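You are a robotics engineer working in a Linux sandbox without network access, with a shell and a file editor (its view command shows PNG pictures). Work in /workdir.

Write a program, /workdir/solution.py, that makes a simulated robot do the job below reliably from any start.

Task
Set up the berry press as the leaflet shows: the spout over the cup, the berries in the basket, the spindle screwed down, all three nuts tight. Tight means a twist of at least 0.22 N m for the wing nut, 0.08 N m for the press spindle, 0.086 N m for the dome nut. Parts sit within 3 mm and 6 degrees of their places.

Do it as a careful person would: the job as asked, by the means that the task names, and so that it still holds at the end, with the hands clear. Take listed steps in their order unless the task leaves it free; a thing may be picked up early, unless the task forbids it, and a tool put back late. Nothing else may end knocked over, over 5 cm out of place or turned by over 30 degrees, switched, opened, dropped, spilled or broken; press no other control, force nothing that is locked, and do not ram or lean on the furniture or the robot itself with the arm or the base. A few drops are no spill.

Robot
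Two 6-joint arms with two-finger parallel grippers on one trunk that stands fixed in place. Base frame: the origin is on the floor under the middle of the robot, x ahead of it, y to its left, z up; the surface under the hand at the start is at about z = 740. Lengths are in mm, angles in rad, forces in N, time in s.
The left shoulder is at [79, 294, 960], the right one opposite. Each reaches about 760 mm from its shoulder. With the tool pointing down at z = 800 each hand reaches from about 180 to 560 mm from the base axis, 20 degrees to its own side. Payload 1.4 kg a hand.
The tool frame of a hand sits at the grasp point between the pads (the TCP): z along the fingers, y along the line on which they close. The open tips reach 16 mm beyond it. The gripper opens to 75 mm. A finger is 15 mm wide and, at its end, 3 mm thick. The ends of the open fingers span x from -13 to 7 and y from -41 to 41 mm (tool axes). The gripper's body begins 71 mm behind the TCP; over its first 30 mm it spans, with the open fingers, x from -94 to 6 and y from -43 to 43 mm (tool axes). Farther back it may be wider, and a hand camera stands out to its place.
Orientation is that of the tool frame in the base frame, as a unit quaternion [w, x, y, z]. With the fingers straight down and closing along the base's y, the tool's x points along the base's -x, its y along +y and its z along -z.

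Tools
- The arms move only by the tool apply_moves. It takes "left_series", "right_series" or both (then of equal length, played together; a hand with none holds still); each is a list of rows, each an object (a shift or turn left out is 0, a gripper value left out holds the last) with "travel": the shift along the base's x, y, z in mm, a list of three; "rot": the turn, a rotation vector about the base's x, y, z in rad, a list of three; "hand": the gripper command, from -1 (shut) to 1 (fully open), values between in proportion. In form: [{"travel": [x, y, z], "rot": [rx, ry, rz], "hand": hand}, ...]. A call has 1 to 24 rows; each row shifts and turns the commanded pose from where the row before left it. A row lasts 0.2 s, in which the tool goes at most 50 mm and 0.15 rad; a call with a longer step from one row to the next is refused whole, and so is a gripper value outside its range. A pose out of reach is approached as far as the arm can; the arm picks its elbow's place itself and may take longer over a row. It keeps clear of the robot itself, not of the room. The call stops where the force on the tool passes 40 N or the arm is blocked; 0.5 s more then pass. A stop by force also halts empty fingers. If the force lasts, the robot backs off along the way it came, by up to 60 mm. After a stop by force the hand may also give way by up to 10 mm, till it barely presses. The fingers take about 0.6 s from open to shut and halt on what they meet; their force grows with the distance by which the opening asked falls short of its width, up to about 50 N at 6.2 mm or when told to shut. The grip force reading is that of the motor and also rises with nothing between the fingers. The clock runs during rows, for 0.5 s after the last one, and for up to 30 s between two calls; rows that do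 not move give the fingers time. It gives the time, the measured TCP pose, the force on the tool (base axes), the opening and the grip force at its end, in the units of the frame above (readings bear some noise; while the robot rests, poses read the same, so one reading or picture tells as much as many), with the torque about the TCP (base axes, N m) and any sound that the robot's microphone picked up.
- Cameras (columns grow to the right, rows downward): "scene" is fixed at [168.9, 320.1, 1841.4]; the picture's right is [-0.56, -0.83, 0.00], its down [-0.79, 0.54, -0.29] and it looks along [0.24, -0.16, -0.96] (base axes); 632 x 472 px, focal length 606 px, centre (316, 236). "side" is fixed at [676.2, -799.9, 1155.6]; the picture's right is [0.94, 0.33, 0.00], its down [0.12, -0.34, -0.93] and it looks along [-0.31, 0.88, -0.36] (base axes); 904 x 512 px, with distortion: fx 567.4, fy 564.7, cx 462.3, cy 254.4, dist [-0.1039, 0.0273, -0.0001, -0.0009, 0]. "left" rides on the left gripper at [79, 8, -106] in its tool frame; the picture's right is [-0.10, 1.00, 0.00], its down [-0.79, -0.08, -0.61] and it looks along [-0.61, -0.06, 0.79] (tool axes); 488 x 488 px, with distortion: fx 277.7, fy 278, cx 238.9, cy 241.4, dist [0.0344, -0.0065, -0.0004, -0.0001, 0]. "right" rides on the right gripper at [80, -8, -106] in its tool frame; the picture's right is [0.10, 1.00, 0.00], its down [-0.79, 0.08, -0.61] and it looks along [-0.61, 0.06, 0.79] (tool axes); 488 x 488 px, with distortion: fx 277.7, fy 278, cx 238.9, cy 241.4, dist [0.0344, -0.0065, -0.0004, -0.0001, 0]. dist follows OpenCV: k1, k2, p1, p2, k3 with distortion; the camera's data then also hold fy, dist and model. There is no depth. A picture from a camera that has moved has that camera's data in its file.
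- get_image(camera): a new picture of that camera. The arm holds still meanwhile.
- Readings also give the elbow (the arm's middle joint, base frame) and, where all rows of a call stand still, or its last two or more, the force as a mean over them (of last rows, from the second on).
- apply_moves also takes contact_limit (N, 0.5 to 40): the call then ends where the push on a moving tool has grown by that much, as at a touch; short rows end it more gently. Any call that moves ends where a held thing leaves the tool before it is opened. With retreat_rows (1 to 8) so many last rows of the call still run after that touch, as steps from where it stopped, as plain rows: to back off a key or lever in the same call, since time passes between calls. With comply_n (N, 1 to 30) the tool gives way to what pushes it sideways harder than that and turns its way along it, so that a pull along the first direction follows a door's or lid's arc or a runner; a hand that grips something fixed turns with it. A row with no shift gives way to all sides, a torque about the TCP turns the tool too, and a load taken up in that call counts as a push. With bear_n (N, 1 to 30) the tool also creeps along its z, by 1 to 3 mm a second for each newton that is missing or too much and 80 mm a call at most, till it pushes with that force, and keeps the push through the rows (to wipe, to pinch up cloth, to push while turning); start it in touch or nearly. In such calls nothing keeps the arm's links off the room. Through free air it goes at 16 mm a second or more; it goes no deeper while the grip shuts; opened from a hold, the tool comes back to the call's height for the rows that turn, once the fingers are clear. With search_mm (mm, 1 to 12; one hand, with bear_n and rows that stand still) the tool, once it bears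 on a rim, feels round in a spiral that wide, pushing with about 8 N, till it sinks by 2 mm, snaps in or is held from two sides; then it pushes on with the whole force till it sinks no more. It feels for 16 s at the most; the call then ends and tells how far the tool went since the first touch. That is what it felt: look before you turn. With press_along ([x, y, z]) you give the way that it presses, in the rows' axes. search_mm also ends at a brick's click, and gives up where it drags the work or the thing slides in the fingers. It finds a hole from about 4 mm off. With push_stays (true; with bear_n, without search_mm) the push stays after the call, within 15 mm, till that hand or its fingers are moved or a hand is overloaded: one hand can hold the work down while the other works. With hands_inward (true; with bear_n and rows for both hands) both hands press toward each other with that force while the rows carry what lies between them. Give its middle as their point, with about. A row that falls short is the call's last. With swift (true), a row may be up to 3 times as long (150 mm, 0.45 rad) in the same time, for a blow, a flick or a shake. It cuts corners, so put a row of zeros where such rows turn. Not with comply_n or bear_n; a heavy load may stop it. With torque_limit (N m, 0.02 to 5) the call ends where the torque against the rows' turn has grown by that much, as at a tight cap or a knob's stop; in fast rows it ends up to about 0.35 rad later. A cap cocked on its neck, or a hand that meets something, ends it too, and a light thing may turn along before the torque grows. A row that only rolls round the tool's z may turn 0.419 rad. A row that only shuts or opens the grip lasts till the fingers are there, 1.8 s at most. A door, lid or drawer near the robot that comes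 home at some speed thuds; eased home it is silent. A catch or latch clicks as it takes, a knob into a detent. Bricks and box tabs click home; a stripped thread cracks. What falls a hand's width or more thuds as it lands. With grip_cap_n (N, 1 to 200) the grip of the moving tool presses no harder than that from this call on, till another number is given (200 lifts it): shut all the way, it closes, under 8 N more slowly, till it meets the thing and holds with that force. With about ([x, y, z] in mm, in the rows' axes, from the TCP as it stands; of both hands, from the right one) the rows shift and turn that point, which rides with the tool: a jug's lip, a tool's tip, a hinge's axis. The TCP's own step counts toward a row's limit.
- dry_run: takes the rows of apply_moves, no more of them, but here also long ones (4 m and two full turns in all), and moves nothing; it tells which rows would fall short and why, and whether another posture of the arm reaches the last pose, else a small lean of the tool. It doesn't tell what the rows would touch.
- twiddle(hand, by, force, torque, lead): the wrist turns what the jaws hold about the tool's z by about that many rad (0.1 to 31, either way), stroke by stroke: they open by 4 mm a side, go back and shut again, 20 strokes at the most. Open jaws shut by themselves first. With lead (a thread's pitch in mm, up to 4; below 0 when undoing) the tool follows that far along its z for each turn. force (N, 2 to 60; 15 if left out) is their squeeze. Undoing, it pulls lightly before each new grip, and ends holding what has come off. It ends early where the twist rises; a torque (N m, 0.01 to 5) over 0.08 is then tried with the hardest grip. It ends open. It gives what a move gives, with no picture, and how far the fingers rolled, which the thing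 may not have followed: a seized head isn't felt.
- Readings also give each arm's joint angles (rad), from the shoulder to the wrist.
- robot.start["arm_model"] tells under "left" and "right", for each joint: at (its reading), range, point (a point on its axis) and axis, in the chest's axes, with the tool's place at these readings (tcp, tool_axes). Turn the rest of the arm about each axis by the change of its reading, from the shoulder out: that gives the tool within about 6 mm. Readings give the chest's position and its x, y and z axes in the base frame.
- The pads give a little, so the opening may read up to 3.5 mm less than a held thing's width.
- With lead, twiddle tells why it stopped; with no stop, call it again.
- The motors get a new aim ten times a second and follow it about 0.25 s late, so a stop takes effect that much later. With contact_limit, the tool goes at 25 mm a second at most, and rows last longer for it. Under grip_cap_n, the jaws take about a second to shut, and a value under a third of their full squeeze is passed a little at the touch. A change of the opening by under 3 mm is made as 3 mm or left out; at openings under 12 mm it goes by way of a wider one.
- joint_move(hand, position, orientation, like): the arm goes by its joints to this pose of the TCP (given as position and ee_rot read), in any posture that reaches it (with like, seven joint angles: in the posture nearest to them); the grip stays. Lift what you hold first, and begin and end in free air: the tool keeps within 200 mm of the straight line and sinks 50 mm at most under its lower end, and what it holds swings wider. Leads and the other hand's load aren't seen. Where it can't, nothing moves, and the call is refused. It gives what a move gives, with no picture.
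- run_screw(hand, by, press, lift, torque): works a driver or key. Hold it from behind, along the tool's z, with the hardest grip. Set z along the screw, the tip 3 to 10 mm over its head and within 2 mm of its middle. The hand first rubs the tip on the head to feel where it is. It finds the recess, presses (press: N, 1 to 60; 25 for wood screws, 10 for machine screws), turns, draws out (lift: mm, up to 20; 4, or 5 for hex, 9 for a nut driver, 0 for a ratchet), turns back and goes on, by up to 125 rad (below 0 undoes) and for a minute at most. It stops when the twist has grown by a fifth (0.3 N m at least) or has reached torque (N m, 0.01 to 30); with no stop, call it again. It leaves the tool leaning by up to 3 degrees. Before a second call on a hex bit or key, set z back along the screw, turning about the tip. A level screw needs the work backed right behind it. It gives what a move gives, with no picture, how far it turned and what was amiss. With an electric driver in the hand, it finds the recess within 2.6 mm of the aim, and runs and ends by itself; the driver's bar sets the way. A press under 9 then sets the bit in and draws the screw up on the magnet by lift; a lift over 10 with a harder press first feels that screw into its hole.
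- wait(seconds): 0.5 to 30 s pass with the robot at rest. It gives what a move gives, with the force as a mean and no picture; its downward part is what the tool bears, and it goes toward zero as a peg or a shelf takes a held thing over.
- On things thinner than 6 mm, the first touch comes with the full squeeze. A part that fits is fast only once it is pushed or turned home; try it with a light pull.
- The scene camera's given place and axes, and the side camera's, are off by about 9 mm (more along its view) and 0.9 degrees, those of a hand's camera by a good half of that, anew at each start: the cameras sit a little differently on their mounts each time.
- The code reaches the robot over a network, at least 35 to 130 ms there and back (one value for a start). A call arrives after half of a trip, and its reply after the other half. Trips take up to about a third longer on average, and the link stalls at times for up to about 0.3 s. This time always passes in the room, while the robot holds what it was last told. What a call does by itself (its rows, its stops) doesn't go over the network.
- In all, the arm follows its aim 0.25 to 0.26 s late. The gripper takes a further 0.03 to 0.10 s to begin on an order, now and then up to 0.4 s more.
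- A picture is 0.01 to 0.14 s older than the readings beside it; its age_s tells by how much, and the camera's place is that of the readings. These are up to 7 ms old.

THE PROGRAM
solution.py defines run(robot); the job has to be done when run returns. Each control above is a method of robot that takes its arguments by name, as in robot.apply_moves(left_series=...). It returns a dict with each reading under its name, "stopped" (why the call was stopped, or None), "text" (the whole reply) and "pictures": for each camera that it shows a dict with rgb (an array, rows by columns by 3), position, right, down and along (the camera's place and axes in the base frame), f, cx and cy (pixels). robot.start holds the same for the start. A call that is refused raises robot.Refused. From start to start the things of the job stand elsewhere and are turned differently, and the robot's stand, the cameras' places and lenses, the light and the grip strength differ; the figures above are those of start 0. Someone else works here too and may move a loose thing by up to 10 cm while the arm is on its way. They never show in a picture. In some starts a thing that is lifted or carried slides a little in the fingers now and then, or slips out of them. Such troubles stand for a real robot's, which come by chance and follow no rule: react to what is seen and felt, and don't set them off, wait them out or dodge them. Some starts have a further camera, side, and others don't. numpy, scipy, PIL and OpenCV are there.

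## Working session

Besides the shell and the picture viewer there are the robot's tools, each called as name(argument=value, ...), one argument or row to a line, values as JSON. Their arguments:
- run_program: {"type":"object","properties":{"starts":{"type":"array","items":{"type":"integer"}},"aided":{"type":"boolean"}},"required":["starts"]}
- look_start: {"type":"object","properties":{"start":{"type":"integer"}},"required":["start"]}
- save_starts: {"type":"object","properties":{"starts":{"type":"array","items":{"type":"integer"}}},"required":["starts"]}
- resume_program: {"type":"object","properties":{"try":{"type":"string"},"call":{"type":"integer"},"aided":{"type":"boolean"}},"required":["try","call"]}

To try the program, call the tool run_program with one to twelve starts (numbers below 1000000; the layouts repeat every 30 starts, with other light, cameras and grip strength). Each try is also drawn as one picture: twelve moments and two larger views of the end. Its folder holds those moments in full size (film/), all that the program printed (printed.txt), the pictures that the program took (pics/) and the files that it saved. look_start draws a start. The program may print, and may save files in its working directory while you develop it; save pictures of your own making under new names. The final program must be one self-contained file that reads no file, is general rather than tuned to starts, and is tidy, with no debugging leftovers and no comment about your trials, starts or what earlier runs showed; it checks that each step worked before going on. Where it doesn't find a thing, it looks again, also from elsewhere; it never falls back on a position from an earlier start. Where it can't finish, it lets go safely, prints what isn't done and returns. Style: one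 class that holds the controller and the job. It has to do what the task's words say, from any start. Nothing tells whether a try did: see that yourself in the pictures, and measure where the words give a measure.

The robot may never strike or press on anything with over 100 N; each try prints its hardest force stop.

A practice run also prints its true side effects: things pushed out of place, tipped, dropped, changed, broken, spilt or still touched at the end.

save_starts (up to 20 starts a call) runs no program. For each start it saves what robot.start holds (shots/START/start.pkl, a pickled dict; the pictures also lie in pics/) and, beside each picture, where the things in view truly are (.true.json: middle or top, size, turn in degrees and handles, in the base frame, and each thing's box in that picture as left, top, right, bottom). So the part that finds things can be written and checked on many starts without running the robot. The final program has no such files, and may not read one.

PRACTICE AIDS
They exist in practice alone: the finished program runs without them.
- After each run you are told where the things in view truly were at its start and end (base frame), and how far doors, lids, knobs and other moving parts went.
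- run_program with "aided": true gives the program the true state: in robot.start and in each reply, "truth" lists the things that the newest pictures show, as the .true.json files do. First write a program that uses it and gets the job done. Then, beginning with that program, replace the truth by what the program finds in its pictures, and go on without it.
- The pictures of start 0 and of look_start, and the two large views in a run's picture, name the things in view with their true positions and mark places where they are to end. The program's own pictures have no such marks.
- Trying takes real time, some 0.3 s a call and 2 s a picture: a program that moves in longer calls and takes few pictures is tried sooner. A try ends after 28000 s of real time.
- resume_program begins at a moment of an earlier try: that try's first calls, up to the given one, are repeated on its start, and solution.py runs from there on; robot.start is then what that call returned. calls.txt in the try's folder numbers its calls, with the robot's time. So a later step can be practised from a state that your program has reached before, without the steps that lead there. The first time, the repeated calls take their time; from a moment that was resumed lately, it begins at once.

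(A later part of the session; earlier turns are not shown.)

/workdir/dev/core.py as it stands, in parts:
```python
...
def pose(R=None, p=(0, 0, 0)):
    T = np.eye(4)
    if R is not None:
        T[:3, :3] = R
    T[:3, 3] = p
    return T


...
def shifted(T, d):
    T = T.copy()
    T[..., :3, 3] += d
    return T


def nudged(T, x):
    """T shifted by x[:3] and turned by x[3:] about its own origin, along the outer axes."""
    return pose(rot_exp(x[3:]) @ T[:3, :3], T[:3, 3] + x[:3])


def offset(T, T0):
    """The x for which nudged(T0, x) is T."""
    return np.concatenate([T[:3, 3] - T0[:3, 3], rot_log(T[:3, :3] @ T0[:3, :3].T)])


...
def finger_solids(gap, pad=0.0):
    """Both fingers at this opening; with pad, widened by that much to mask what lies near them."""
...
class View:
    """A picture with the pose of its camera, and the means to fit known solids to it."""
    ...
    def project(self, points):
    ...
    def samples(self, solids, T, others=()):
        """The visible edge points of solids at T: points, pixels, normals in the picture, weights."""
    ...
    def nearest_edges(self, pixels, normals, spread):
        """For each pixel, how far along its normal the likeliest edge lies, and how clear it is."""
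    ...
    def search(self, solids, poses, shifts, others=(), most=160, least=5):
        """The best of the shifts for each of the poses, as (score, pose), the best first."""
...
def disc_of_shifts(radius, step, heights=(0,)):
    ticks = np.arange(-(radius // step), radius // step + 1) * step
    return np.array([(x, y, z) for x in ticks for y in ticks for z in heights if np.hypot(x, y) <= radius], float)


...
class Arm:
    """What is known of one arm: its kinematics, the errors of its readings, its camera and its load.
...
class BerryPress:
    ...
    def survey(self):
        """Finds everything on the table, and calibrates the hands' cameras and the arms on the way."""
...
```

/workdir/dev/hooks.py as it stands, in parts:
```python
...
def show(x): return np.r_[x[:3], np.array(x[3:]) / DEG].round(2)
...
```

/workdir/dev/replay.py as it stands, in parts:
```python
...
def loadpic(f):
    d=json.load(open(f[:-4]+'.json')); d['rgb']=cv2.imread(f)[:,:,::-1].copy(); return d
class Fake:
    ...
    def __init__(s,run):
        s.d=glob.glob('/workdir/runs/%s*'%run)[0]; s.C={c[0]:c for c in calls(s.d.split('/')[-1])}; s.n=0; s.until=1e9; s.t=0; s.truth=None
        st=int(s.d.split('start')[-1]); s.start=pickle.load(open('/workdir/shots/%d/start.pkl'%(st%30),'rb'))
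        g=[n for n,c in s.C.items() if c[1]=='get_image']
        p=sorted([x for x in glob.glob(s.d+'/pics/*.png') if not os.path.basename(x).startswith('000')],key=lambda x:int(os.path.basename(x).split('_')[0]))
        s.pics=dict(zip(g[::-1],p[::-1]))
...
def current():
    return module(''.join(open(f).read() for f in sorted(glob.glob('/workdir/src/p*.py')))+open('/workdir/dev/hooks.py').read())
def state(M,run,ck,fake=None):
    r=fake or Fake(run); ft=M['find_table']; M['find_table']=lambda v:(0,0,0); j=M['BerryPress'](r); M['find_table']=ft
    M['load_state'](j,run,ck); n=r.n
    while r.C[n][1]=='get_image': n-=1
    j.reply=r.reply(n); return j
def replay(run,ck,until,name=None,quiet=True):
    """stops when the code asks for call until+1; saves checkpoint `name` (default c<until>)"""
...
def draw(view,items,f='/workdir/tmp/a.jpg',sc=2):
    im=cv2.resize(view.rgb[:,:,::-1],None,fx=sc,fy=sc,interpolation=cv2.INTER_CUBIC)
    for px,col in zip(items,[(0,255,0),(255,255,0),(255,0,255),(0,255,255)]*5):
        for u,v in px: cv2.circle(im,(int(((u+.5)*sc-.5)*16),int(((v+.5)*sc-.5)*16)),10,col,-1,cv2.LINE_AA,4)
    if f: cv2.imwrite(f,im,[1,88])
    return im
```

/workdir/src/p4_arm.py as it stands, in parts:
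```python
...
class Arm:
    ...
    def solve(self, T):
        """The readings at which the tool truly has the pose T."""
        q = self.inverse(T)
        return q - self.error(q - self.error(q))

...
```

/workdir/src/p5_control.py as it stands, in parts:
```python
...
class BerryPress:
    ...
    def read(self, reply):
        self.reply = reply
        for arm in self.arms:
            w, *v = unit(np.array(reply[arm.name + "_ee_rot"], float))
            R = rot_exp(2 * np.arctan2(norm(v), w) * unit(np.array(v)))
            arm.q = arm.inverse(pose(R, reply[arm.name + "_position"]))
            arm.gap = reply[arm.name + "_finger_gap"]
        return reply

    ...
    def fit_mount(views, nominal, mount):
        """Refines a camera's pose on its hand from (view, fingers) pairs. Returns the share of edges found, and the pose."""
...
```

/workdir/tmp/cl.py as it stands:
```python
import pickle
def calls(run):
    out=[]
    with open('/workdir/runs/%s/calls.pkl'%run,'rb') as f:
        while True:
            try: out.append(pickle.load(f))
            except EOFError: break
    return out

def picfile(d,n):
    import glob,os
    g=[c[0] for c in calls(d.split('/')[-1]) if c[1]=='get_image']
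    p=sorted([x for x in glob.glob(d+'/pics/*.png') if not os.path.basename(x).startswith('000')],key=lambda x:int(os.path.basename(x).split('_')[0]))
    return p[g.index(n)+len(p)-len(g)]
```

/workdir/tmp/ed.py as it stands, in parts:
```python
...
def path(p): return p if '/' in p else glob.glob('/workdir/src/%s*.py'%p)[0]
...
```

```bash
cd /workdir && grep -n "^mount" runs/050_start*/out.txt | tr '\n' ' '; cat > tmp/t81.py <<'EOF'
exec(open('/workdir/dev/replay.py').read())
M=current(); globals().update({k:v for k,v in M.items() if k not in ('Fake','Refused','__name__')})
r=Fake('050_start114'); j=state(M,'050_start114','survey')
arm=j.left; nominal=Arm('left',None).mount
print('used',show(offset(arm.mount,nominal)))
views=[]
for n,gap in ((5,30),(7,75)):
    views.append((View(loadpic(r.pics[n]),pose()),finger_solids(gap)))
res=[]
for shift in product((0,-7,7),repeat=3):
    s,m=BerryPress.fit_mount(views,nominal,shifted(nominal,shift)); res.append((s,m)); print(shift,round(s,3),show(offset(m,nominal)))
ims=[]
for v,sol in views:
    v.T=arm.mount; a=v.samples(sol,pose())[1]
    ims.append(draw(v,[a],None,3)[:900])
cv2.imwrite('/workdir/tmp/a.jpg',np.vstack([im[300:900] for im in ims]))
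EOF
python3 tmp/t81.py
```

```text
runs/050_start114/out.txt:17:mount 0.8189156491639987 runs/050_start114/out.txt:18:mount 0.7940954806319203 runs/050_start115/out.txt:16:mount 0.9601931296374118 runs/050_start115/out.txt:17:mount 0.9616589203389829 runs/050_start116/out.txt:18:mount 0.9612215908109721 runs/050_start116/out.txt:19:mount 0.9157727315669981 runs/050_start117/out.txt:17:mount 0.9698922126523626 runs/050_start117/out.txt:18:mount 0.9479998704737154 runs/050_start118/out.txt:18:mount 0.9728623759510622 runs/050_start118/out.txt:19:mount 0.9499727782124509 runs/050_start119/out.txt:18:mount 0.9619658088593385 runs/050_start119/out.txt:19:mount 0.9592829932936942 runs/050_start120/out.txt:21:mount 0.9329702768109949 runs/050_start120/out.txt:22:mount 0.9665144420505505 runs/050_start121/out.txt:16:mount 0.9260012465244756 runs/050_start121/out.txt:17:mount 0.9558081981864761 runs/050_start122/out.txt:19:mount 0.9646148624668133 runs/050_start122/out.txt:20:mount 0.9583576562969847 runs/050_start123/out.txt:22:mount 0.9677663054062181 runs/050_start123/out.txt:23:mount 0.9600514814359153 runs/050_start124/out.txt:18:mount 0.9754095650003248 runs/050_start124/out.txt:19:mount 0.944424476696224 runs/050_start125/out.txt:18:mount 0.9381720374261877 runs/050_start125/out.txt:19:mount 0.9577749629245712 used [ 0.55  2.59  8.98  0.12  0.26 -0.26]
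(0, 0, 0) 0.747 [-3.19  2.98  3.96  0.19  0.09 -0.17]
(0, 0, -7) 0.749 [-3.2   2.97  3.96  0.19  0.09 -0.17]
(0, 0, 7) 0.747 [-3.19  2.98  3.96  0.2   0.09 -0.17]
(0, -7, 0) 0.509 [ 4.53 -2.85 -0.21 -0.09  0.03  0.13]
(0, -7, -7) 0.461 [ 0.41 -2.82 -0.02  0.05  0.03  0.03]
(0, -7, 7) 0.527 [ 4.67 -2.16  6.46  0.19 -0.17  0.12]
(0, 7, 0) 0.744 [-3.2   2.97  3.96  0.19  0.09 -0.17]
(0, 7, -7) 0.748 [-3.2   2.97  3.96  0.19  0.1  -0.17]
(0, 7, 7) 0.744 [-3.2   2.98  3.96  0.19  0.09 -0.16]
(-7, 0, 0) 0.749 [-3.2   2.98  3.96  0.19  0.09 -0.17]
(-7, 0, -7) 0.749 [-3.19  2.97  3.96  0.19  0.09 -0.17]
(-7, 0, 7) 0.746 [-3.2   2.98  3.96  0.19  0.09 -0.16]
(-7, -7, 0) 0.592 [-5.84 -3.41 -5.44  0.1  -0.01  0.25]
(-7, -7, -7) 0.587 [-6.03 -3.51 -5.4   0.13  0.01  0.28]
(-7, -7, 7) 0.615 [-6.09 -2.98 -4.25  0.13  0.06  0.28]
(-7, 7, 0) 0.751 [-3.19  2.97  3.96  0.19  0.09 -0.17]
(-7, 7, -7) 0.747 [-3.19  2.97  3.96  0.19  0.09 -0.17]
(-7, 7, 7) 0.749 [-3.19  2.97  3.96  0.19  0.09 -0.17]
(7, 0, 0) 0.749 [-3.19  2.97  3.96  0.19  0.09 -0.17]
(7, 0, -7) 0.751 [-3.19  2.97  3.96  0.19  0.09 -0.17]
(7, 0, 7) 0.746 [-3.19  2.98  3.97  0.19  0.09 -0.17]
(7, -7, 0) 0.482 [ 5.82 -2.77  4.53  0.13  0.06 -0.  ]
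(7, -7, -7) 0.55 [ 4.   -2.    6.84  0.08 -0.12  0.17]
(7, -7, 7) 0.549 [ 7.9  -3.23  2.48  0.04 -0.05  0.05]
(7, 7, 0) 0.749 [-3.19  2.97  3.96  0.19  0.09 -0.17]
(7, 7, -7) 0.749 [-3.2   2.98  3.96  0.19  0.1  -0.16]
(7, 7, 7) 0.819 [ 0.55  2.59  8.98  0.12  0.26 -0.26]
```

View /workdir/tmp/a.jpg

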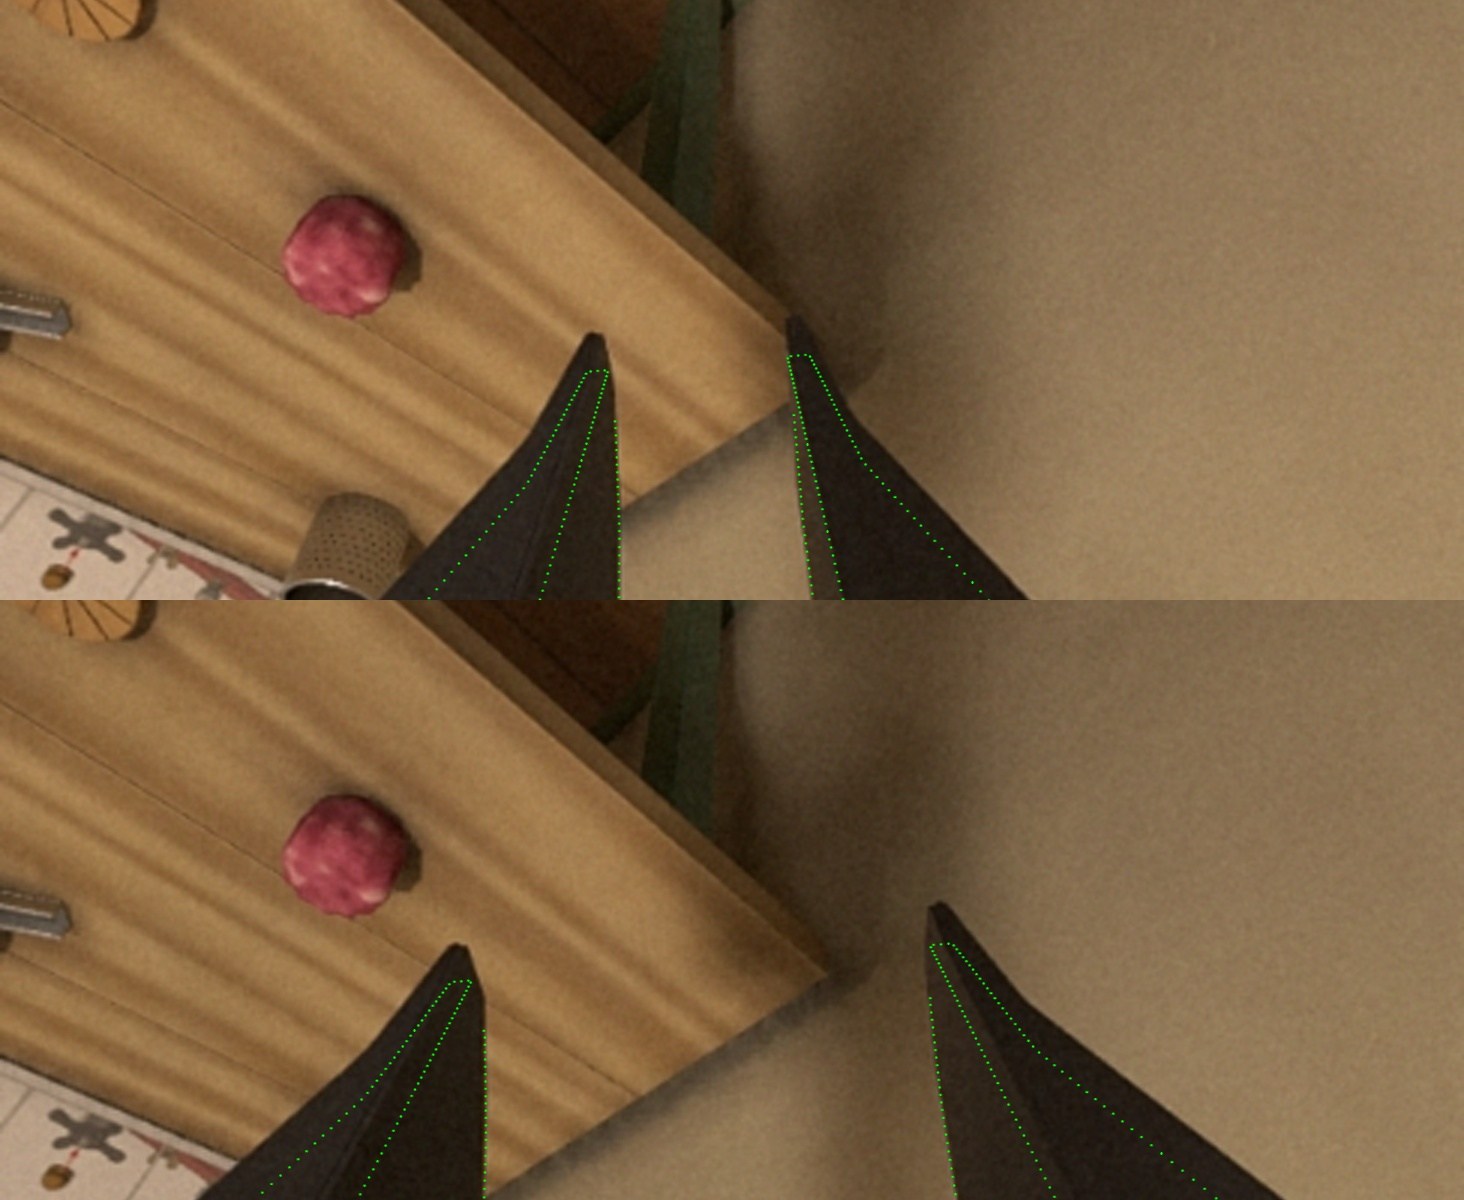

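```bash
cd /workdir && cat src/p3_vision.py
```

```text
# ---------------------------------------------------------------- pictures

class View:
    """A picture with the pose of its camera, and the means to fit known solids to it."""

    def __init__(self, picture, T=None):
        axes = np.stack([picture["right"], picture["down"], picture["along"]], 1)
        self.T = pose(rot_nearest(axes), picture["position"]) if T is None else T
        self.focal = np.array([picture["f"], picture.get("fy", picture["f"])])
        self.centre = np.array([picture["cx"], picture["cy"]])
        self.dist = np.array(picture.get("dist", np.zeros(5)), float)
        self.rgb = np.asarray(picture["rgb"])
        self.smooth = cv2.GaussianBlur(self.rgb.astype(np.float32), (0, 0), 0.6)
        self.blockers = [([ROBOT], pose())]
        self.strengths, self.levels = None, {}

    def coarser(self, factor):
        """The same view with pixels that are about this many times as large."""
        factor = 1.3 ** max(round(np.log(factor) / np.log(1.3)), 0)
        if factor not in self.levels:
            view = self.levels[factor] = copy(self)
            view.smooth = cv2.resize(self.smooth, None, fx=1 / factor, fy=1 / factor, interpolation=cv2.INTER_AREA)
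            view.focal, view.centre, view.strengths = self.focal / factor, (self.centre + 0.5) / factor - 0.5, None
        self.levels[factor].T = self.T
        return self.levels[factor]

    def project(self, points):
        local = (np.asarray(points, float) - self.T[:3, 3]) @ self.T[:3, :3]
        depth = np.maximum(local[..., 2], 1e-3)
        x, y = local[..., 0] / depth, local[..., 1] / depth
        r = np.minimum(x * x + y * y, 3)
        k1, k2, p1, p2, k3 = self.dist
        g = 1 + r * (k1 + r * (k2 + r * k3))
        u, v = x * g + 2 * p1 * x * y + p2 * (r + 2 * x * x), y * g + p1 * (r + 2 * y * y) + 2 * p2 * x * y
        return np.stack([u, v], -1) * self.focal + self.centre

    def inside(self, pixels, margin=3):
        return ((pixels > margin) & (pixels < np.array(self.smooth.shape[1::-1]) - 1 - margin)).all(-1)

    def tints(self, points):
        """Brightness, redness and blueness, as logarithms, toward a grid of points; NaN beyond the picture."""
        pixels = self.project(points).astype(np.float32)
        red, green, blue = np.moveaxis(np.log(cv2.remap(self.smooth, pixels, None, cv2.INTER_LINEAR) + 10), -1, 0)
        return np.where(self.inside(pixels)[..., None], np.stack([green, red - green, blue - green], -1), np.nan)

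    def behind(self, things, points):
        """Which of the points are hidden by any of the things, given as (solids, pose)."""
        hit = np.zeros(points.shape[:-1], bool)
        for solids, T in things:
            back = inv(T)
            hit[~hit] = hidden(solids, apply(back, points[~hit]), apply(back, self.T[:3, 3]))
        return hit

    def samples(self, solids, T, others=()):
        """The visible edge points of solids at T: points, pixels, normals in the picture, weights."""
        eye = self.T[:3, 3]
        local_eye = apply(inv(T), eye)
        rows = np.vstack([solid.edges(local_eye) for solid in solids])
        points = apply(T, rows[:, :3])
        pixels = self.project(points)
        seen = self.inside(pixels) & ((points - eye) @ self.T[:3, 2] > 15)
        seen[seen] = ~self.behind([(solids, T), *self.blockers, *others], points[seen])
        rows, pixels = rows[seen], pixels[seen]
        tangent = self.project(apply(T, rows[:, :3] + 0.2 * rows[:, 3:6])) - pixels
        length = norm(tangent, axis=1) + 1e-9
        normals = np.stack([tangent[:, 1], -tangent[:, 0]], 1) / length[:, None]
        return points[seen], pixels, normals, rows[:, 6] * np.minimum(5 * length, 1)

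    def nearest_edges(self, pixels, normals, spread):
        """For each pixel, how far along its normal the likeliest edge lies, and how clear it is."""
        reach = np.ceil(2.2 * spread)
        steps = np.arange(-reach - 0.5, reach + 0.6, 0.5)
        colour = 0
        for aside in (-1.2, 0, 1.2):
            grid = pixels[:, None] + steps[:, None] * normals[:, None] + aside * (normals[:, None, ::-1] * (-1, 1))
            colour = colour + cv2.remap(self.smooth, grid.astype(np.float32), None, cv2.INTER_LINEAR,
                                        borderMode=cv2.BORDER_REPLICATE) / 3
        slope = (colour[:, 2:] - colour[:, :-2]) / (colour.mean(1, keepdims=True) + 15)
        grey = slope.mean(2, keepdims=True)
        g = np.sqrt(grey[..., 0] ** 2 + 3 * ((slope - grey) ** 2).sum(2))
        left, mid, right, steps = g[:, :-2], g[:, 1:-1], g[:, 2:], steps[2:-2]
        peak = mid * ((mid >= left) & (mid > right))
        best = np.arange(len(g)), (peak / (peak + 0.12) * np.exp(-0.5 * (steps / spread) ** 2)).argmax(1)
        bend = np.minimum(left[best] - 2 * mid[best] + right[best], -1e-6)
        distance = steps[best[1]] + 0.25 * np.clip((left[best] - right[best]) / bend, -1, 1)
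        return distance, peak[best] ** 2 / (peak[best] ** 2 + 0.07 ** 2)

    def fit(self, solids, T, mean, covariance, others=(), spreads=(3, 2, 1.5, 1.2, 1, 1)):
        """Refines the pose T, given the covariance of its offset from mean.

        Returns the pose, the covariance that is left, and the share of the visible edges that was
        found. Edges may all seem a little too far out or in, which is allowed for as a seventh unknown.
        """
        prior = np.zeros((7, 7))
        prior[:6, :6], prior[6, 6] = inv(covariance), 1 / 0.15 ** 2
        for spread in spreads:
            points, pixels, normals, weights = self.samples(solids, T, others)
            if len(points) < 12:
                return T, covariance, 0.0
            distance, clear = self.nearest_edges(pixels, normals, spread)
            G = np.stack([((self.project(points + 0.01 * e) - pixels) * normals).sum(1) * 100 for e in np.eye(3)], 1)
            outward = pixels - pixels.mean(0)
            swell = (outward * normals).sum(1) / norm(outward, axis=1).mean()
            J = np.column_stack([G, np.cross(points - T[:3, 3], G), swell])
            x, x0 = np.zeros(7), np.append(offset(T, mean), 0)
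            for _ in range(5):
                trust = weights * clear / (1 + (2 * (distance - J @ x) / spread) ** 2) ** 1.5 / spread ** 2
                left = inv(J.T * trust @ J + prior)
                x = left @ (J.T * trust @ distance - prior @ x0)
            T = nudged(T, x[:6])
        found = weights * clear * np.exp(-0.5 * ((distance - J @ x) / 0.8) ** 2)
        return T, left[:6, :6], found.sum() / weights.sum()

    def hunt(self, solids, T, mean, covariance, others):
        """Like fit, for a large thing whose pose is doubtful: the best fit from many leans and turns round T."""
        leans = np.arange(-5, 5.1, 2.5) * DEG
        poses = [nudged(T, np.array([0, 0, 0, *turn])) for turn in product(leans, leans, leans[::2])]
        found = self.coarser(2.2).search(solids, poses, disc_of_shifts(30, 3, (-16, 0, 16)), others)
        fits = [self.fit(solids, start, mean, covariance, others, (5, 4, 3, 2, 1.5, 1, 1)) for _, start in found[:6]]
        return max(fits, key=lambda fit: fit[2], default=(T, covariance, 0.0))

    def fit_askew(self, solids, T, turn, others):
        """The best fit of solids that may be well aside of the pose T, raised or leaning: (pose, share of edges found)."""
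        poses = [turned(T, T[:3, 3], 0.11 * lean) for lean in (0 * UP, *np.eye(3)[:2], *-np.eye(3)[:2])]
        found = self.search(solids, poses, disc_of_shifts(11, 1, (0, 3, 6)), others)
        covariance = np.diag([3, 3, 3, 0.06, 0.06, turn]) ** 2
        fits = [self.fit(solids, start, start, covariance, others)[::2] for _, start in found[:3]]
        return max(fits, key=lambda fit: fit[1], default=(T, 0.0))

    def edge_strengths(self):
        """How clear an edge lies at each pixel, for each of twelve directions of its normal."""
        if self.strengths is None:
            image = cv2.GaussianBlur(self.smooth, (0, 0), 0.5)
            level = cv2.GaussianBlur(image, (0, 0), 3) + 15
            slopes = [cv2.Sobel(image, cv2.CV_32F, dx, 1 - dx, scale=1 / 8) / level for dx in (1, 0)]
            greys = [s.mean(2, keepdims=True) for s in slopes]
            gx, gy = (np.concatenate([g, 1.73 * (s - g)], 2) for s, g in zip(slopes, greys))
            xx, yy, xy = (gx * gx).sum(2), (gy * gy).sum(2), (gx * gy).sum(2)
            turns = [(float(np.cos(a)), float(np.sin(a))) for a in np.arange(12) * PI / 12]
            across = [np.sqrt(np.maximum(c * c * xx + s * s * yy + 2 * c * s * xy, 0)) for c, s in turns]
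            clean = [np.maximum(across[k] - 1.5 * across[k - 6], 0) for k in range(12)]
            self.strengths = np.stack([cv2.GaussianBlur(g / (g + 0.04), (0, 0), 1.0) for g in clean])
        return self.strengths

    def search(self, solids, poses, shifts, others=(), most=160, least=5):
        """The best of the shifts for each of the poses, as (score, pose), the best first."""
        strengths, found = self.edge_strengths(), []
        for T in poses:
            points, _, normals, weights = self.samples(solids, T, others)
            if len(points) < 12:
                continue
            some = np.linspace(0, len(points) - 1, min(most, len(points))).astype(int)
            bins = np.rint(np.arctan2(normals[some, 1], normals[some, 0]) * 12 / PI).astype(int) % 12
            pixels = np.rint(self.project(points[some] + shifts[:, None])).astype(int)
            u, v = (np.clip(pixels[..., i], 0, strengths.shape[2 - i] - 1) for i in (0, 1))
            scores = strengths[bins, v, u] @ weights[some] / (weights[some].sum() + least)
            found.append((scores.max(), shifted(T, shifts[scores.argmax()])))
        return sorted(found, key=lambda item: -item[0])

    def judge(self, part, T, share, others):
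        """The log odds that a part lies at T, from the share of its edges found and the colours in and round it."""
        eye, corners = self.T[:3, 3], apply(T, part.points)
        shadow = eye + (corners - eye) * ((eye[2] - TABLE) / np.maximum(eye[2] - corners[:, 2:], 0.4 * (eye[2] - TABLE)))
        low, high = shadow.min(0)[:2], shadow.max(0)[:2]
        step = max(1.0, (high - low).max() / 70)
        grid = grid_of(flat(*(low + high) / 2, z=TABLE - 1), *(high - low) / 2 + 30 * step, step)
        tints = self.tints(grid)
        inside, clear = self.behind([(part.solids, T)], grid), np.isfinite(tints[..., 0])
        near = cv2.distanceTransform(np.uint8(~inside), cv2.DIST_L2, 3) * step < 14 + 0.1 * part.radius
        clear[near] &= ~self.behind([*self.blockers, *others], grid[near])
        body, rim = inside & clear, near & ~inside & clear
        if body.sum() < 20 or rim.sum() < 20:
            return -np.inf
        contrast = contrasts(tints)
        alike = likeness(contrast, part.tint)
        stray = norm((contrast[body].mean(0) - part.tint) / ((0.13, 0.022, 0.03) + (0, 0.12, 0.17) * np.abs(part.tint)))
        colours = (5 * alike[body].mean() - 4 * min(alike[rim].sum() / body.sum(), 1) - 1.2 * min(stray, 6)
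                   + 4.2 * woodiness(contrast[rim], 0, 0.08).mean() - 5.4)
        return 13.5 * (share - SHARES[part.kind]) + colours * (0.35 if part.kind == "basket" else 1)

    def shown(self, part, T, others):
        """The share of a part at T that is in the picture and behind nothing else."""
        points = apply(T, part.cloud)
        return (self.inside(self.project(points)) & ~self.behind([*self.blockers, *others], points)).mean()

    def grain(self, point):
        """The size of a pixel at a point."""
        return norm(point - self.T[:3, 3]) / self.focal[0]

    def blobs(self, part, grid, contrast, others, most=10):
        """The places on the table at which the colour is most like a part's, from a grid of contrasts 3 mm apart."""
        scale = max(0.15 * (18 if part.kind == "spindle" else min(part.radius, 25 + 0.25 * part.radius)), 1.33)
        alike = likeness(contrast, part.tint).astype(np.float32)
        middle, n = cv2.GaussianBlur(alike, (0, 0), scale), part.radius / 3 + part.top / 6 + scale
        ways = [np.rint(n * rot_z(k * PI / 12)[:2, 0]).astype(int) for k in range(12)]
        through = np.max([np.minimum(np.roll(middle, way, (0, 1)), np.roll(middle, -way, (0, 1))) for way in ways], 0)
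        response = middle - 0.5 * cv2.GaussianBlur(alike, (0, 0), 2.5 * scale) - 0.7 * through
        peaks = (response == cv2.dilate(response, np.ones((int(5 * scale) | 1,) * 2))) & (response > 0.1)
        points, eye = grid[peaks][np.argsort(-response[peaks])], self.T[:3, 3]
        points = points[~self.behind([*self.blockers, *others], points)][:most]
        return eye + (points - eye) * (1 - 0.4 * part.top / (eye[2] - TABLE))

    def match(self, part, point, reach, others):
        """How a part lies best on the table within reach of a point, and how at quite another turn: (odds, pose)."""
        grain = self.grain(point)
        step, period = max(part.radius / 20, 1.2, grain, reach / 25), 2 * PI / part.yaws
        yaws = np.arange(0, period, min(2 * step / part.radius, 0.25)) if part.yaws < 24 else [0]
        coarse = self.coarser(step / grain / 1.3)
        covariance = np.diag([5, 5, 3, 0.01, 0.01, 0.1 if part.yaws < 24 else 0.001]) ** 2
        found = coarse.search(part.solids, [flat(*point[:2], yaw) @ part.rest for yaw in yaws], disc_of_shifts(reach, step), others, 100)
        matches = []
        while found and len(matches) < 2:
            start = found[0][1]
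            T = coarse.fit(part.solids, start, start, covariance, others, (2, 1.5, 1))[0]
            T, _, share = self.fit(part.solids, T, start, covariance, others)
            matches.append((self.judge(part, T, share, others), T))
            if matches[0][0] < -2:
                break
            if part.kind == "pan" and len(matches) == 1:
                return self.spouts(part, T, covariance, others)
            found = [item for item in found if abs(wrap(offset(item[1], T)[5], period)) > period / 4]
        return matches

    def match_near(self, part, T, others):
        """How a part lies best close to the pose T, which may be a little off in every way: (odds, pose)."""
        turns = np.arange(-2, 3) * 0.05 if part.yaws < 24 else [0]
        found = self.search(part.solids, [turned(T, T[:3, 3], turn * UP) for turn in turns], disc_of_shifts(24, 1.5, (-6, 0, 6)), others)
        if not found:
            return -np.inf, T
        covariance = np.diag([12, 12, 4, 0.02, 0.02, 0.1 if part.yaws < 24 else 0.001]) ** 2
        T, _, share = self.fit(part.solids, found[0][1], T, covariance, others)
        odds = max(self.judge(part, T, share, others), 20 * (share - 0.68))
        return odds - 3 * (part.kind == "pan"), T

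    def shows_colour(self, part, points, others):
        """Whether those of a grid of points on a part that are in view mostly have its colour."""
        wood = wood_tint(self.tints(grid_of(flat(*points[0, 0, :2]), 240, 240, 8)))
        tints = self.tints(points)[~self.behind([*self.blockers, *others], points)][:, 1:] - wood
        tints = tints[np.isfinite(tints[:, 0])]
        dbg("   colour", len(tints), np.median(tints, 0) if len(tints) else None)
        return len(tints) > 25 and np.median(tints @ unit(part.tint[1:])) > 0.5 * norm(part.tint[1:])

    def spout_turns(self, pan, T, span, others):
        """A pan whose bowl lies at T, turned by up to span: (score of the spout's edges, pose), the best first."""
        turns = [T @ pose(rot_z(yaw)) for yaw in np.arange(-span, span, min(span / 25, 0.04))]
        return self.search(pan.solids[1:], turns, np.zeros((1, 3)), [*others, (pan.solids[:1], T)], least=40)

    def spouts(self, pan, T, covariance, others):
        """Matches for a pan whose bowl lies at T, with the two likeliest turns of its spout."""
        found, matches = self.spout_turns(pan, T, PI, others), []
        while found and len(matches) < 2:
            T, _, share = self.fit(pan.solids, found[0][1], found[0][1], covariance, others)
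            matches.append((min(self.judge(pan, T, share, others), 0.5 + 30 * max(found[0][0] - 0.15, 0)), T))
            found = [item for item in found if abs(offset(item[1], T)[5]) > 0.5]
        return matches


def disc_of_shifts(radius, step, heights=(0,)):
    ticks = np.arange(-(radius // step), radius // step + 1) * step
    return np.array([(x, y, z) for x in ticks for y in ticks for z in heights if np.hypot(x, y) <= radius], float)


def grid_of(T, half_x, half_y, step):
    """Points on the x-y plane of the pose T, rows along x and columns along y."""
    x, y = np.meshgrid(np.arange(-half_x, half_x + 1, step), np.arange(-half_y, half_y + 1, step), indexing="ij")
    return apply(T, np.stack([x, y, 0 * x], -1))


def wood_tint(tints):
    """The table's redness and blueness in this light, from tints that mostly show it."""
    tint = np.array(WOOD)
    for spread in (0.12, 0.07, 0.05, 0.05):
        weights = woodiness(tints, tint, spread)
        tint = (np.nansum(tints[..., 1:] * weights[..., None], (0, 1)) + WOOD) / (weights.sum() + 1)
    return tint


def woodiness(tints, tint, spread=0.05):
    """How much each of the tints is like the table's, from 0 to 1."""
    return np.nan_to_num(np.exp(-0.5 * (((tints[..., 1:] - tint) / (0.7 * spread, spread)) ** 2).sum(-1)))


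def contrasts(tints):
    """A grid of tints less those of the bare table round each."""
    weights = woodiness(tints, wood_tint(tints))[..., None] + 1e-9
    sums = np.dstack([np.nan_to_num(tints) * weights, weights])
    sums = cv2.resize(cv2.GaussianBlur(sums[::2, ::2], (0, 0), 6), sums.shape[1::-1]) + 0.01 * sums.sum((0, 1)) / weights.sum()
    return tints - sums[..., :3] / sums[..., 3:]


def likeness(contrast, tint):
    """How likely each contrast is to come from a thing of this tint, rather than from the table or something else."""
    spread, grain = (0.35, 0.045, 0.06) + (0, 0.35, 0.4) * np.abs(tint), np.array([0.15, 0.025, 0.035])
    own = np.exp(-0.5 * (((contrast - tint) / spread) ** 2).sum(-1))
    table = np.exp(-0.5 * ((contrast / grain) ** 2).sum(-1)) * (spread / grain).prod()
    return np.nan_to_num(own / (own + table + 0.03))


def find_table(view, step=6):
    """The spot of the table top, with its x pointing away from the robot, from its colour and its edges."""
    tint = wood_tint(view.tints(grid_of(flat(520, 0), 160, 350, step)))
    rows, columns = (2 * TABLE_HALF / step).astype(int)
    best = (-np.inf,)
    for yaw in np.arange(-75, 75, 1.0) * DEG:
        grid = grid_of(flat(0, 0, yaw) @ pose(p=(550, 0, 0)), 600, 1000, step)
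        tints = view.tints(grid)
        votes = np.where(np.isnan(tints[..., 0]), 0, np.minimum(woodiness(tints, tint), 0.4) - 0.1)
        score = cv2.blur(votes, (columns, rows), borderType=cv2.BORDER_CONSTANT)
        for axis, length, apart in ((0, (columns, 2), rows), (1, (2, rows), columns)):
            slope = np.nan_to_num(norm(np.gradient(tints * (1, 2, 2), axis=axis), axis=2))
            edge = cv2.blur(np.minimum(slope, 0.15), length, borderType=cv2.BORDER_CONSTANT)
            score += 0.25 * (np.roll(edge, apart // 2, axis) + np.roll(edge, -apart // 2, axis))
        best = max(best, (score.max(), *grid.reshape(-1, 3)[score.argmax(), :2], yaw))
    return np.array(best[1:])
```

```bash
cd /workdir && cat > tmp/t82.py <<'EOF'
exec(open('/workdir/dev/replay.py').read())
import time
M=current(); globals().update({k:v for k,v in M.items() if k not in ('Fake','Refused','__name__')})
def fit_mount(views, nominal, mount, spreads):
    prior = np.diag(1 / np.array([4, 4, 4, 0.005, 0.005, 0.005]) ** 2)
    for spread in spreads:
        rows = []
        for view, solids in views:
            view.T, view.blockers = mount, []
            points, pixels, normals, weights = view.samples(solids, pose())
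            distance, clear = view.nearest_edges(pixels, normals, spread)
            G = np.stack([((pixels - view.project(points + 0.01 * e)) * normals).sum(1) * 100 for e in np.eye(3)], 1)
            rows.append(np.column_stack([G, np.cross(points - mount[:3, 3], G), distance, weights * clear, weights]))
        rows = np.vstack(rows)
        J, distance, x = rows[:, :6], rows[:, 6], np.zeros(6)
        for _ in range(4):
            trust = rows[:, 7] / (1 + (2 * (distance - J @ x) / spread) ** 2) ** 1.5 * 1.3 / spread ** 2
            x = np.linalg.solve(J.T * trust @ J + prior, J.T * trust @ distance - prior @ offset(mount, nominal))
        mount = nudged(mount, x)
    return (rows[:, 7] * (np.abs(distance - J @ x) < 0.7)).sum() / rows[:, 8].sum(), mount
out=[]
for d in sorted(glob.glob('/workdir/runs/0[45][0789]_start*')):
    run=d.split('/')[-1]
    if not os.path.exists(d+'/ck/survey.pkl') or not os.path.exists(d+'/calls.pkl'): continue
    try: r=Fake(run); j=state(M,run,'survey')
    except Exception as e: print(run,'skip',repr(e)[:50]); continue
    for arm in j.arms:
        ns=[n for n,c in r.C.items() if c[1]=='get_image' and c[2]['camera']==arm.name][:2]
        gaps=[r.C[n-1][3][arm.name+'_finger_gap'] for n in ns]
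        if abs(gaps[0]-30)>2 : print(run,'odd',gaps); continue
        nominal=Arm(arm.name,None).mount
        views=[(View(loadpic(r.pics[n]),nominal),finger_solids(g)) for n,g in zip(ns,(30,75))]
        t=time.time(); starts=[]
        for v,sol in views:
            v.blockers=[]
            for depth in (-12,-6,0,6,12):
                f=v.search(sol,[pose()],disc_of_shifts(16,0.5,(depth,))@nominal[:3,:3].T)
                starts.append(f[0])
        starts.sort(key=lambda s:-s[0])
        fits=[fit_mount(views,nominal,inv(T)@nominal,(4,3,2,1.5,1,1)) for _,T in starts]
        old=fit_mount(views,nominal,arm.mount,(1,))
        s,m=max(fits,key=lambda f:f[0])
        print(run,arm.name,'old %.2f new %.2f'%(old[0],s),'n ok',sum(f[0]>s-0.03 for f in fits),'first',fits[0][0]>s-.03,show(offset(m,nominal)),'diff',offset(m,arm.mount)[:3],'%.1fs'%(time.time()-t),flush=True)
EOF
python3 tmp/t82.py
```

```text
047_start72 left old 0.88 new 0.88 n ok 9 first True [ 7.1   0.97 -2.33  0.02  0.37 -0.35] diff [ 0.01 -0.   -0.01] 1.1s
047_start72 right old 0.86 new 0.86 n ok 8 first True [-6.07  0.4   0.83 -0.28  0.24  0.22] diff [-0.01  0.    0.01] 0.9s
047_start73 left old 0.87 new 0.87 n ok 7 first True [-7.61 -2.59  5.   -0.24 -0.01 -0.26] diff [-0.  0. -0.] 0.9s
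047_start73 right old 0.86 new 0.86 n ok 9 first True [ 2.71 -2.63  0.36 -0.51 -0.02  0.12] diff [-0. -0.  0.] 0.9s
047_start74 left old 0.89 new 0.89 n ok 9 first True [-1.07 -2.41 -3.74  0.11 -0.04  0.16] diff [0. 0. 0.] 0.8s
047_start74 right old 0.88 new 0.88 n ok 9 first True [ 2.28 -0.77  5.47  0.41  0.02 -0.32] diff [-0. -0.  0.] 0.9s
047_start75 left old 0.87 new 0.87 n ok 7 first True [  8.49   2.99 -10.54  -0.32  -0.21  -0.18] diff [ 0. -0. -0.] 1.0s
047_start75 right old 0.86 new 0.86 n ok 8 first True [ 2.84  1.83 -7.52  0.17 -0.05 -0.21] diff [ 0.   -0.01  0.01] 0.9s
047_start76 left old 0.89 new 0.90 n ok 9 first True [ 2.69 -3.26 -0.88  0.07  0.03 -0.04] diff [-0. -0. -0.] 0.9s
047_start76 right old 0.12 new 0.84 n ok 8 first True [ 0.71 -9.5   1.87  0.04 -0.49  0.28] diff [ 4.66 -7.51  8.05] 0.8s
047_start77 left old 0.84 new 0.85 n ok 10 first True [-2.57 -3.77 -2.66  0.1   0.02  0.03] diff [0.01 0.   0.  ] 0.9s
047_start77 right old 0.87 new 0.87 n ok 6 first True [ 7.67  0.34 -8.06 -0.72  0.11  0.23] diff [-0.  0.  0.] 0.8s
047_start78 left old 0.74 new 0.76 n ok 8 first True [ 1.07 -7.29  0.66  0.21 -0.08 -0.08] diff [0.01 0.01 0.01] 0.8s
047_start78 right old 0.78 new 0.81 n ok 9 first True [-3.33  4.09 -1.9  -0.13 -0.18 -0.06] diff [ 0.01 -0.03  0.01] 0.8s
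047_start79 left old 0.71 new 0.72 n ok 8 first True [-3.6   0.11 -0.   -0.09 -0.11  0.25] diff [0.04 0.2  0.11] 0.8s
047_start79 right old 0.88 new 0.88 n ok 9 first True [-2.86  1.61  3.97 -0.37 -0.36 -0.63] diff [-0.  0. -0.] 0.9s
047_start80 left old 0.74 new 0.76 n ok 9 first True [-2.65 -0.32  2.52  0.35 -0.47 -0.45] diff [-0.   -0.02 -0.01] 1.0s
047_start80 right old 0.87 new 0.87 n ok 8 first True [ 3.09 -0.87 -5.24 -0.25  0.5  -0.65] diff [ 0. -0. -0.] 0.9s
047_start81 left old 0.73 new 0.73 n ok 8 first True [ 0.4  -4.31  0.78 -0.13 -0.36  0.01] diff [-0. -0. -0.] 1.0s
047_start81 right old 0.87 new 0.86 n ok 8 first True [-3.97 -2.38  1.54 -0.22  0.51  0.42] diff [ 0.   -0.01  0.01] 0.9s
047_start82 left old 0.83 new 0.83 n ok 6 first True [-1.37  0.9   8.91 -0.23  0.43 -0.37] diff [-0.01 -0.   -0.  ] 0.9s
047_start82 right old 0.84 new 0.84 n ok 9 first True [-1.01  1.39  3.63 -0.19 -0.03  0.16] diff [ 0.   -0.02  0.01] 0.8s
047_start83 left old 0.68 new 0.68 n ok 10 first True [ 0.85 -0.09 -1.99  0.07  0.09 -0.14] diff [0.01 0.01 0.01] 0.9s
047_start83 right old 0.85 new 0.85 n ok 7 first True [ 6.08 -0.5  -3.22  0.1   0.07 -0.28] diff [-0.  0. -0.] 0.8s
048_start100 left old 0.85 new 0.85 n ok 10 first True [ 0.63 -2.31 -0.91  0.02  0.16 -0.25] diff [ 0. -0.  0.] 0.9s
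048_start100 right old 0.86 new 0.86 n ok 9 first True [ 1.21  0.23 -1.4  -0.31 -0.49  0.09] diff [-0.01 -0.    0.  ] 0.9s
048_start101 left old 0.86 new 0.86 n ok 6 first True [12.23  3.66 -4.51 -0.22  0.07 -0.05] diff [-0. -0. -0.] 0.9s
048_start101 right old 0.71 new 0.71 n ok 9 first True [ 4.35  4.69  1.74 -0.37  0.06  0.1 ] diff [-0. -0.  0.] 0.9s
048_start84 left old 0.83 new 0.83 n ok 8 first True [ 0.13 -2.11  9.92 -0.12 -0.22  0.14] diff [-0.01 -0.01 -0.  ] 0.9s
048_start84 right old 0.81 new 0.81 n ok 8 first True [-0.69 -2.24  0.86  0.41 -0.29  0.22] diff [-0.    0.    0.01] 0.9s
048_start85 left old 0.80 new 0.81 n ok 8 first True [ 4.74  6.4  -1.48  0.43 -0.24 -0.19] diff [0.   0.03 0.02] 1.0s
048_start85 right old 0.88 new 0.88 n ok 9 first True [-1.21 -1.47  2.93 -0.17  0.07  0.05] diff [ 0.01 -0.01  0.01] 1.0s
048_start86 left old 0.83 new 0.83 n ok 6 first True [10.52  4.08 -6.58  0.04 -0.01 -0.02] diff [0.01 0.   0.02] 0.9s
048_start86 right old 0.78 new 0.78 n ok 9 first True [ 3.66  1.37 -3.01 -0.36 -0.06  0.19] diff [-0.01 -0.01  0.  ] 0.9s
048_start87 left old 0.87 new 0.87 n ok 9 first True [ 1.63  1.1  -0.83  0.22 -0.14 -0.14] diff [-0.  0. -0.] 0.8s
048_start87 right old 0.79 new 0.79 n ok 7 first True [ 1.98 -2.87 -5.43 -0.08 -0.15 -0.51] diff [0.01 0.   0.01] 0.9s
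048_start88 left old 0.87 new 0.87 n ok 9 first True [ 0.73  5.98 -4.47 -0.13  0.09  0.25] diff [-0.  0.  0.] 0.9s
048_start88 right old 0.86 new 0.86 n ok 9 first True [-4.36 -0.57  3.    0.11  0.21 -0.18] diff [-0.01 -0.   -0.  ] 0.9s
048_start89 left old 0.88 new 0.88 n ok 9 first True [ 2.48  6.52 -5.83 -0.53  0.13 -0.02] diff [-0. -0. -0.] 0.8s
048_start89 right old 0.87 new 0.87 n ok 4 first True [-8.19  2.89 10.95 -0.35  0.18 -0.18] diff [-0.    0.01 -0.  ] 1.0s
048_start91 left old 0.86 new 0.85 n ok 9 first True [ 0.94  1.04 -0.53 -0.05  0.06 -0.19] diff [ 0.01 -0.01 -0.  ] 1.0s
048_start91 right old 0.85 new 0.85 n ok 9 first True [ 1.21  4.08  1.4   0.25 -0.18 -0.18] diff [-0. -0.  0.] 1.0s
048_start95 left old 0.80 new 0.81 n ok 9 first True [ 7.13  3.44  0.49  0.12  0.27 -0.05] diff [ 0. -0.  0.] 1.0s
048_start95 right old 0.88 new 0.88 n ok 8 first True [ 0.77  0.52 -8.77 -0.5  -0.12 -0.07] diff [-0.01 -0.    0.  ] 1.0s
048_start97 left old 0.89 new 0.89 n ok 8 first True [ 1.06  3.39  0.9  -0.08  0.35  0.04] diff [ 0. -0. -0.] 0.9s
048_start97 right old 0.83 new 0.83 n ok 8 first True [ 6.57 -1.39 -5.06 -0.47 -0.1  -0.02] diff [ 0.    0.01 -0.01] 0.9s
048_start99 left old 0.85 new 0.85 n ok 8 first True [-4.21 -3.2   0.86 -0.09  0.32  0.19] diff [0. 0. 0.] 0.9s
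048_start99 right old 0.83 new 0.83 n ok 8 first True [-1.06  1.33  5.86 -0.36  0.47  0.22] diff [0. 0. 0.] 0.9s
049_start102 left old 0.88 new 0.88 n ok 10 first True [-4.28 -4.62 -2.88  0.1   0.22  0.31] diff [ 0. -0.  0.] 0.9s
049_start102 right old 0.89 new 0.89 n ok 10 first True [ 1.76  0.28  3.1  -0.48 -0.43  0.05] diff [ 0. -0.  0.] 0.9s
049_start103 left old 0.88 new 0.88 n ok 9 first True [ 1.71  0.7  -7.34  0.12  0.48 -0.04] diff [-0.01  0.   -0.01] 0.9s
049_start103 right old 0.76 new 0.77 n ok 6 first True [-8.79 -2.64  8.92  0.33  0.14  0.18] diff [0.01 0.01 0.02] 0.9s
049_start104 left old 0.80 new 0.80 n ok 9 first True [ 3.81  3.43 -6.71  0.22  0.27  0.31] diff [ 0. -0.  0.] 0.9s
049_start104 right old 0.89 new 0.89 n ok 8 first True [ 4.6   0.14  4.94 -0.22 -0.1   0.06] diff [ 0. -0.  0.] 0.9s
049_start105 left old 0.86 new 0.86 n ok 7 first True [ 1.36  0.93  5.48 -0.09 -0.03 -0.44] diff [-0.  0.  0.] 0.9s
049_start105 right old 0.69 new 0.70 n ok 9 first True [-1.9  -0.33  2.52 -0.1  -0.1   0.2 ] diff [ 0. -0.  0.] 0.9s
049_start106 left old 0.82 new 0.82 n ok 9 first True [ 6.96 -5.66 -5.63  0.15  0.29  0.26] diff [0. 0. 0.] 0.9s
049_start106 right old 0.89 new 0.89 n ok 8 first True [ 4.13  1.9  -2.79  0.1   0.26 -0.08] diff [-0. -0.  0.] 0.9s
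049_start107 left old 0.87 new 0.87 n ok 10 first True [-0.31  1.13 -0.6   0.08 -0.08 -0.04] diff [-0. -0. -0.] 0.8s
049_start107 right old 0.87 new 0.87 n ok 7 first True [ 7.33 -0.22 -6.2   0.03 -0.11 -0.36] diff [-0.  0. -0.] 0.9s
049_start108 left old 0.77 new 0.77 n ok 8 first True [-0.44  1.34 -0.67 -0.31 -0.02 -0.05] diff [-0.   -0.   -0.01] 0.8s
049_start108 right old 0.81 new 0.81 n ok 9 first True [ 2.81  0.12  0.18 -1.13  0.07  0.2 ] diff [-0. -0.  0.] 0.9s
049_start109 left old 0.80 new 0.81 n ok 10 first True [ 4.89 -3.49  1.67 -0.08 -0.2   0.09] diff [0.01 0.01 0.01] 0.8s
049_start109 right old 0.86 new 0.87 n ok 9 first True [-0.05  1.52  3.41 -0.17 -0.37  0.15] diff [-0.02  0.05 -0.02] 0.8s
049_start110 left old 0.88 new 0.88 n ok 9 first True [ 2.86  1.22 -1.17 -0.69 -0.48  0.32] diff [ 0.  0. -0.] 0.9s
049_start110 right old 0.87 new 0.87 n ok 7 first True [-4.47  0.18  6.5  -0.67 -0.11  0.5 ] diff [-0.01 -0.   -0.  ] 0.8s
049_start111 left old 0.87 new 0.87 n ok 9 first True [ 3.49 -0.91 -2.96 -0.2   0.17 -0.03] diff [ 0.01 -0.   -0.  ] 0.8s
049_start111 right old 0.88 new 0.88 n ok 9 first True [ 5.59 -2.49  0.86 -0.05 -0.14 -0.14] diff [ 0.01  0.   -0.  ] 0.8s
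049_start112 left old 0.86 new 0.86 n ok 9 first True [ 3.65 -4.98 -1.8  -0.51  0.74 -0.23] diff [ 0.01 -0.   -0.  ] 0.8s
049_start112 right old 0.83 new 0.84 n ok 8 first True [-6.43 -4.31  3.82 -0.68  0.06  0.12] diff [-0.   -0.01  0.  ] 0.8s
049_start113 left old 0.87 new 0.87 n ok 8 first True [ 8.98  0.8  -4.11 -0.18 -0.08 -0.04] diff [0.01 0.   0.01] 0.9s
049_start113 right old 0.86 new 0.87 n ok 9 first True [1.38 4.27 1.69 0.26 0.23 0.04] diff [-0.  0.  0.] 0.8s
050_start114 left old 0.43 new 0.67 n ok 8 first True [-3.19  2.97  3.96  0.19  0.09 -0.17] diff [-3.75  0.39 -5.02] 0.8s
050_start114 right old 0.71 new 0.71 n ok 7 first True [ 2.48  0.5  -0.48 -0.24  0.44 -0.23] diff [-0.  0.  0.] 0.8s
050_start115 left old 0.86 new 0.86 n ok 9 first True [-1.74  1.09 -4.47  0.24  0.54 -0.34] diff [0. 0. 0.] 0.8s
050_start115 right old 0.85 new 0.85 n ok 9 first True [ 4.33  3.07 -4.85  0.27  0.01 -0.02] diff [-0.  0.  0.] 0.8s
050_start116 left old 0.84 new 0.84 n ok 9 first True [ 2.43 -3.3  -3.96 -0.62  0.06  0.19] diff [-0. -0. -0.] 0.8s
050_start116 right old 0.83 new 0.83 n ok 8 first True [ 3.48 -3.9   1.16 -0.09 -0.07 -0.  ] diff [ 0.01  0.01 -0.01] 0.8s
050_start117 left old 0.86 new 0.86 n ok 7 first True [12.   -1.11 -8.43 -0.51 -0.02  0.04] diff [-0.01  0.01  0.  ] 0.9s
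050_start117 right old 0.86 new 0.87 n ok 9 first True [ 6.37  2.23 -1.26  0.05  0.07  0.08] diff [-0.  0. -0.] 0.9s
050_start118 left old 0.88 new 0.88 n ok 8 first True [ 0.4  -3.84 -6.42  0.52 -0.03  0.1 ] diff [0. 0. 0.] 0.9s
050_start118 right old 0.88 new 0.88 n ok 7 first True [-1.81  2.32  8.67  0.09 -0.41 -0.28] diff [ 0. -0.  0.] 1.0s
050_start119 left old 0.81 new 0.81 n ok 9 first True [ 3.95  1.86 -3.8   0.06  0.15 -0.21] diff [0.01 0.   0.01] 0.9s
050_start119 right old 0.86 new 0.85 n ok 8 first True [ 1.89  1.44  1.2  -0.73  0.19  0.09] diff [ 0. -0.  0.] 0.9s
050_start120 left old 0.82 new 0.82 n ok 9 first True [-0.24  4.27  4.68  0.43 -0.13  0.42] diff [-0.    0.    0.01] 0.9s
050_start120 right old 0.88 new 0.89 n ok 9 first True [ 1.18 -0.33  2.12 -0.29  0.41 -0.29] diff [0. 0. 0.] 0.9s
050_start121 left old 0.79 new 0.79 n ok 8 first True [ 4.77  3.35  2.34 -0.1   0.1  -0.09] diff [-0.01 -0.01  0.  ] 0.9s
050_start121 right old 0.84 new 0.84 n ok 8 first True [ 1.8   5.05  0.69 -0.21 -0.08 -0.34] diff [-0. -0.  0.] 0.9s
050_start122 left old 0.85 new 0.85 n ok 6 first True [ 9.2   1.44 -9.85  0.01  0.42 -0.09] diff [ 0.01  0.   -0.01] 0.9s
050_start122 right old 0.87 new 0.87 n ok 6 first True [ 9.34 -0.91 -7.74  0.14  0.23 -0.03] diff [-0.   -0.01 -0.  ] 0.9s
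050_start123 left old 0.88 new 0.88 n ok 10 first True [ 1.17  0.72  0.99  0.19 -0.24 -0.14] diff [-0. -0.  0.] 0.9s
050_start123 right old 0.87 new 0.88 n ok 9 first True [ 0.44  4.    4.71  0.2  -0.26  0.44] diff [-0. -0.  0.] 1.0s
050_start124 left old 0.86 new 0.86 n ok 8 first True [10.58 -4.03 -8.57 -0.11  0.04  0.02] diff [-0.    0.   -0.01] 0.8s
050_start124 right old 0.88 new 0.87 n ok 8 first True [-4.54 -2.01  4.8   0.35  0.2   0.47] diff [-0. -0. -0.] 0.9s
050_start125 left old 0.81 new 0.81 n ok 7 first True [-4.24 -4.44  5.21  0.26  0.11 -0.45] diff [ 0.01 -0.01 -0.  ] 0.9s
050_start125 right old 0.90 new 0.90 n ok 9 first True [-1.73  2.48 -4.78 -0.42 -0.21 -0.05] diff [-0. -0.  0.] 0.9s
```

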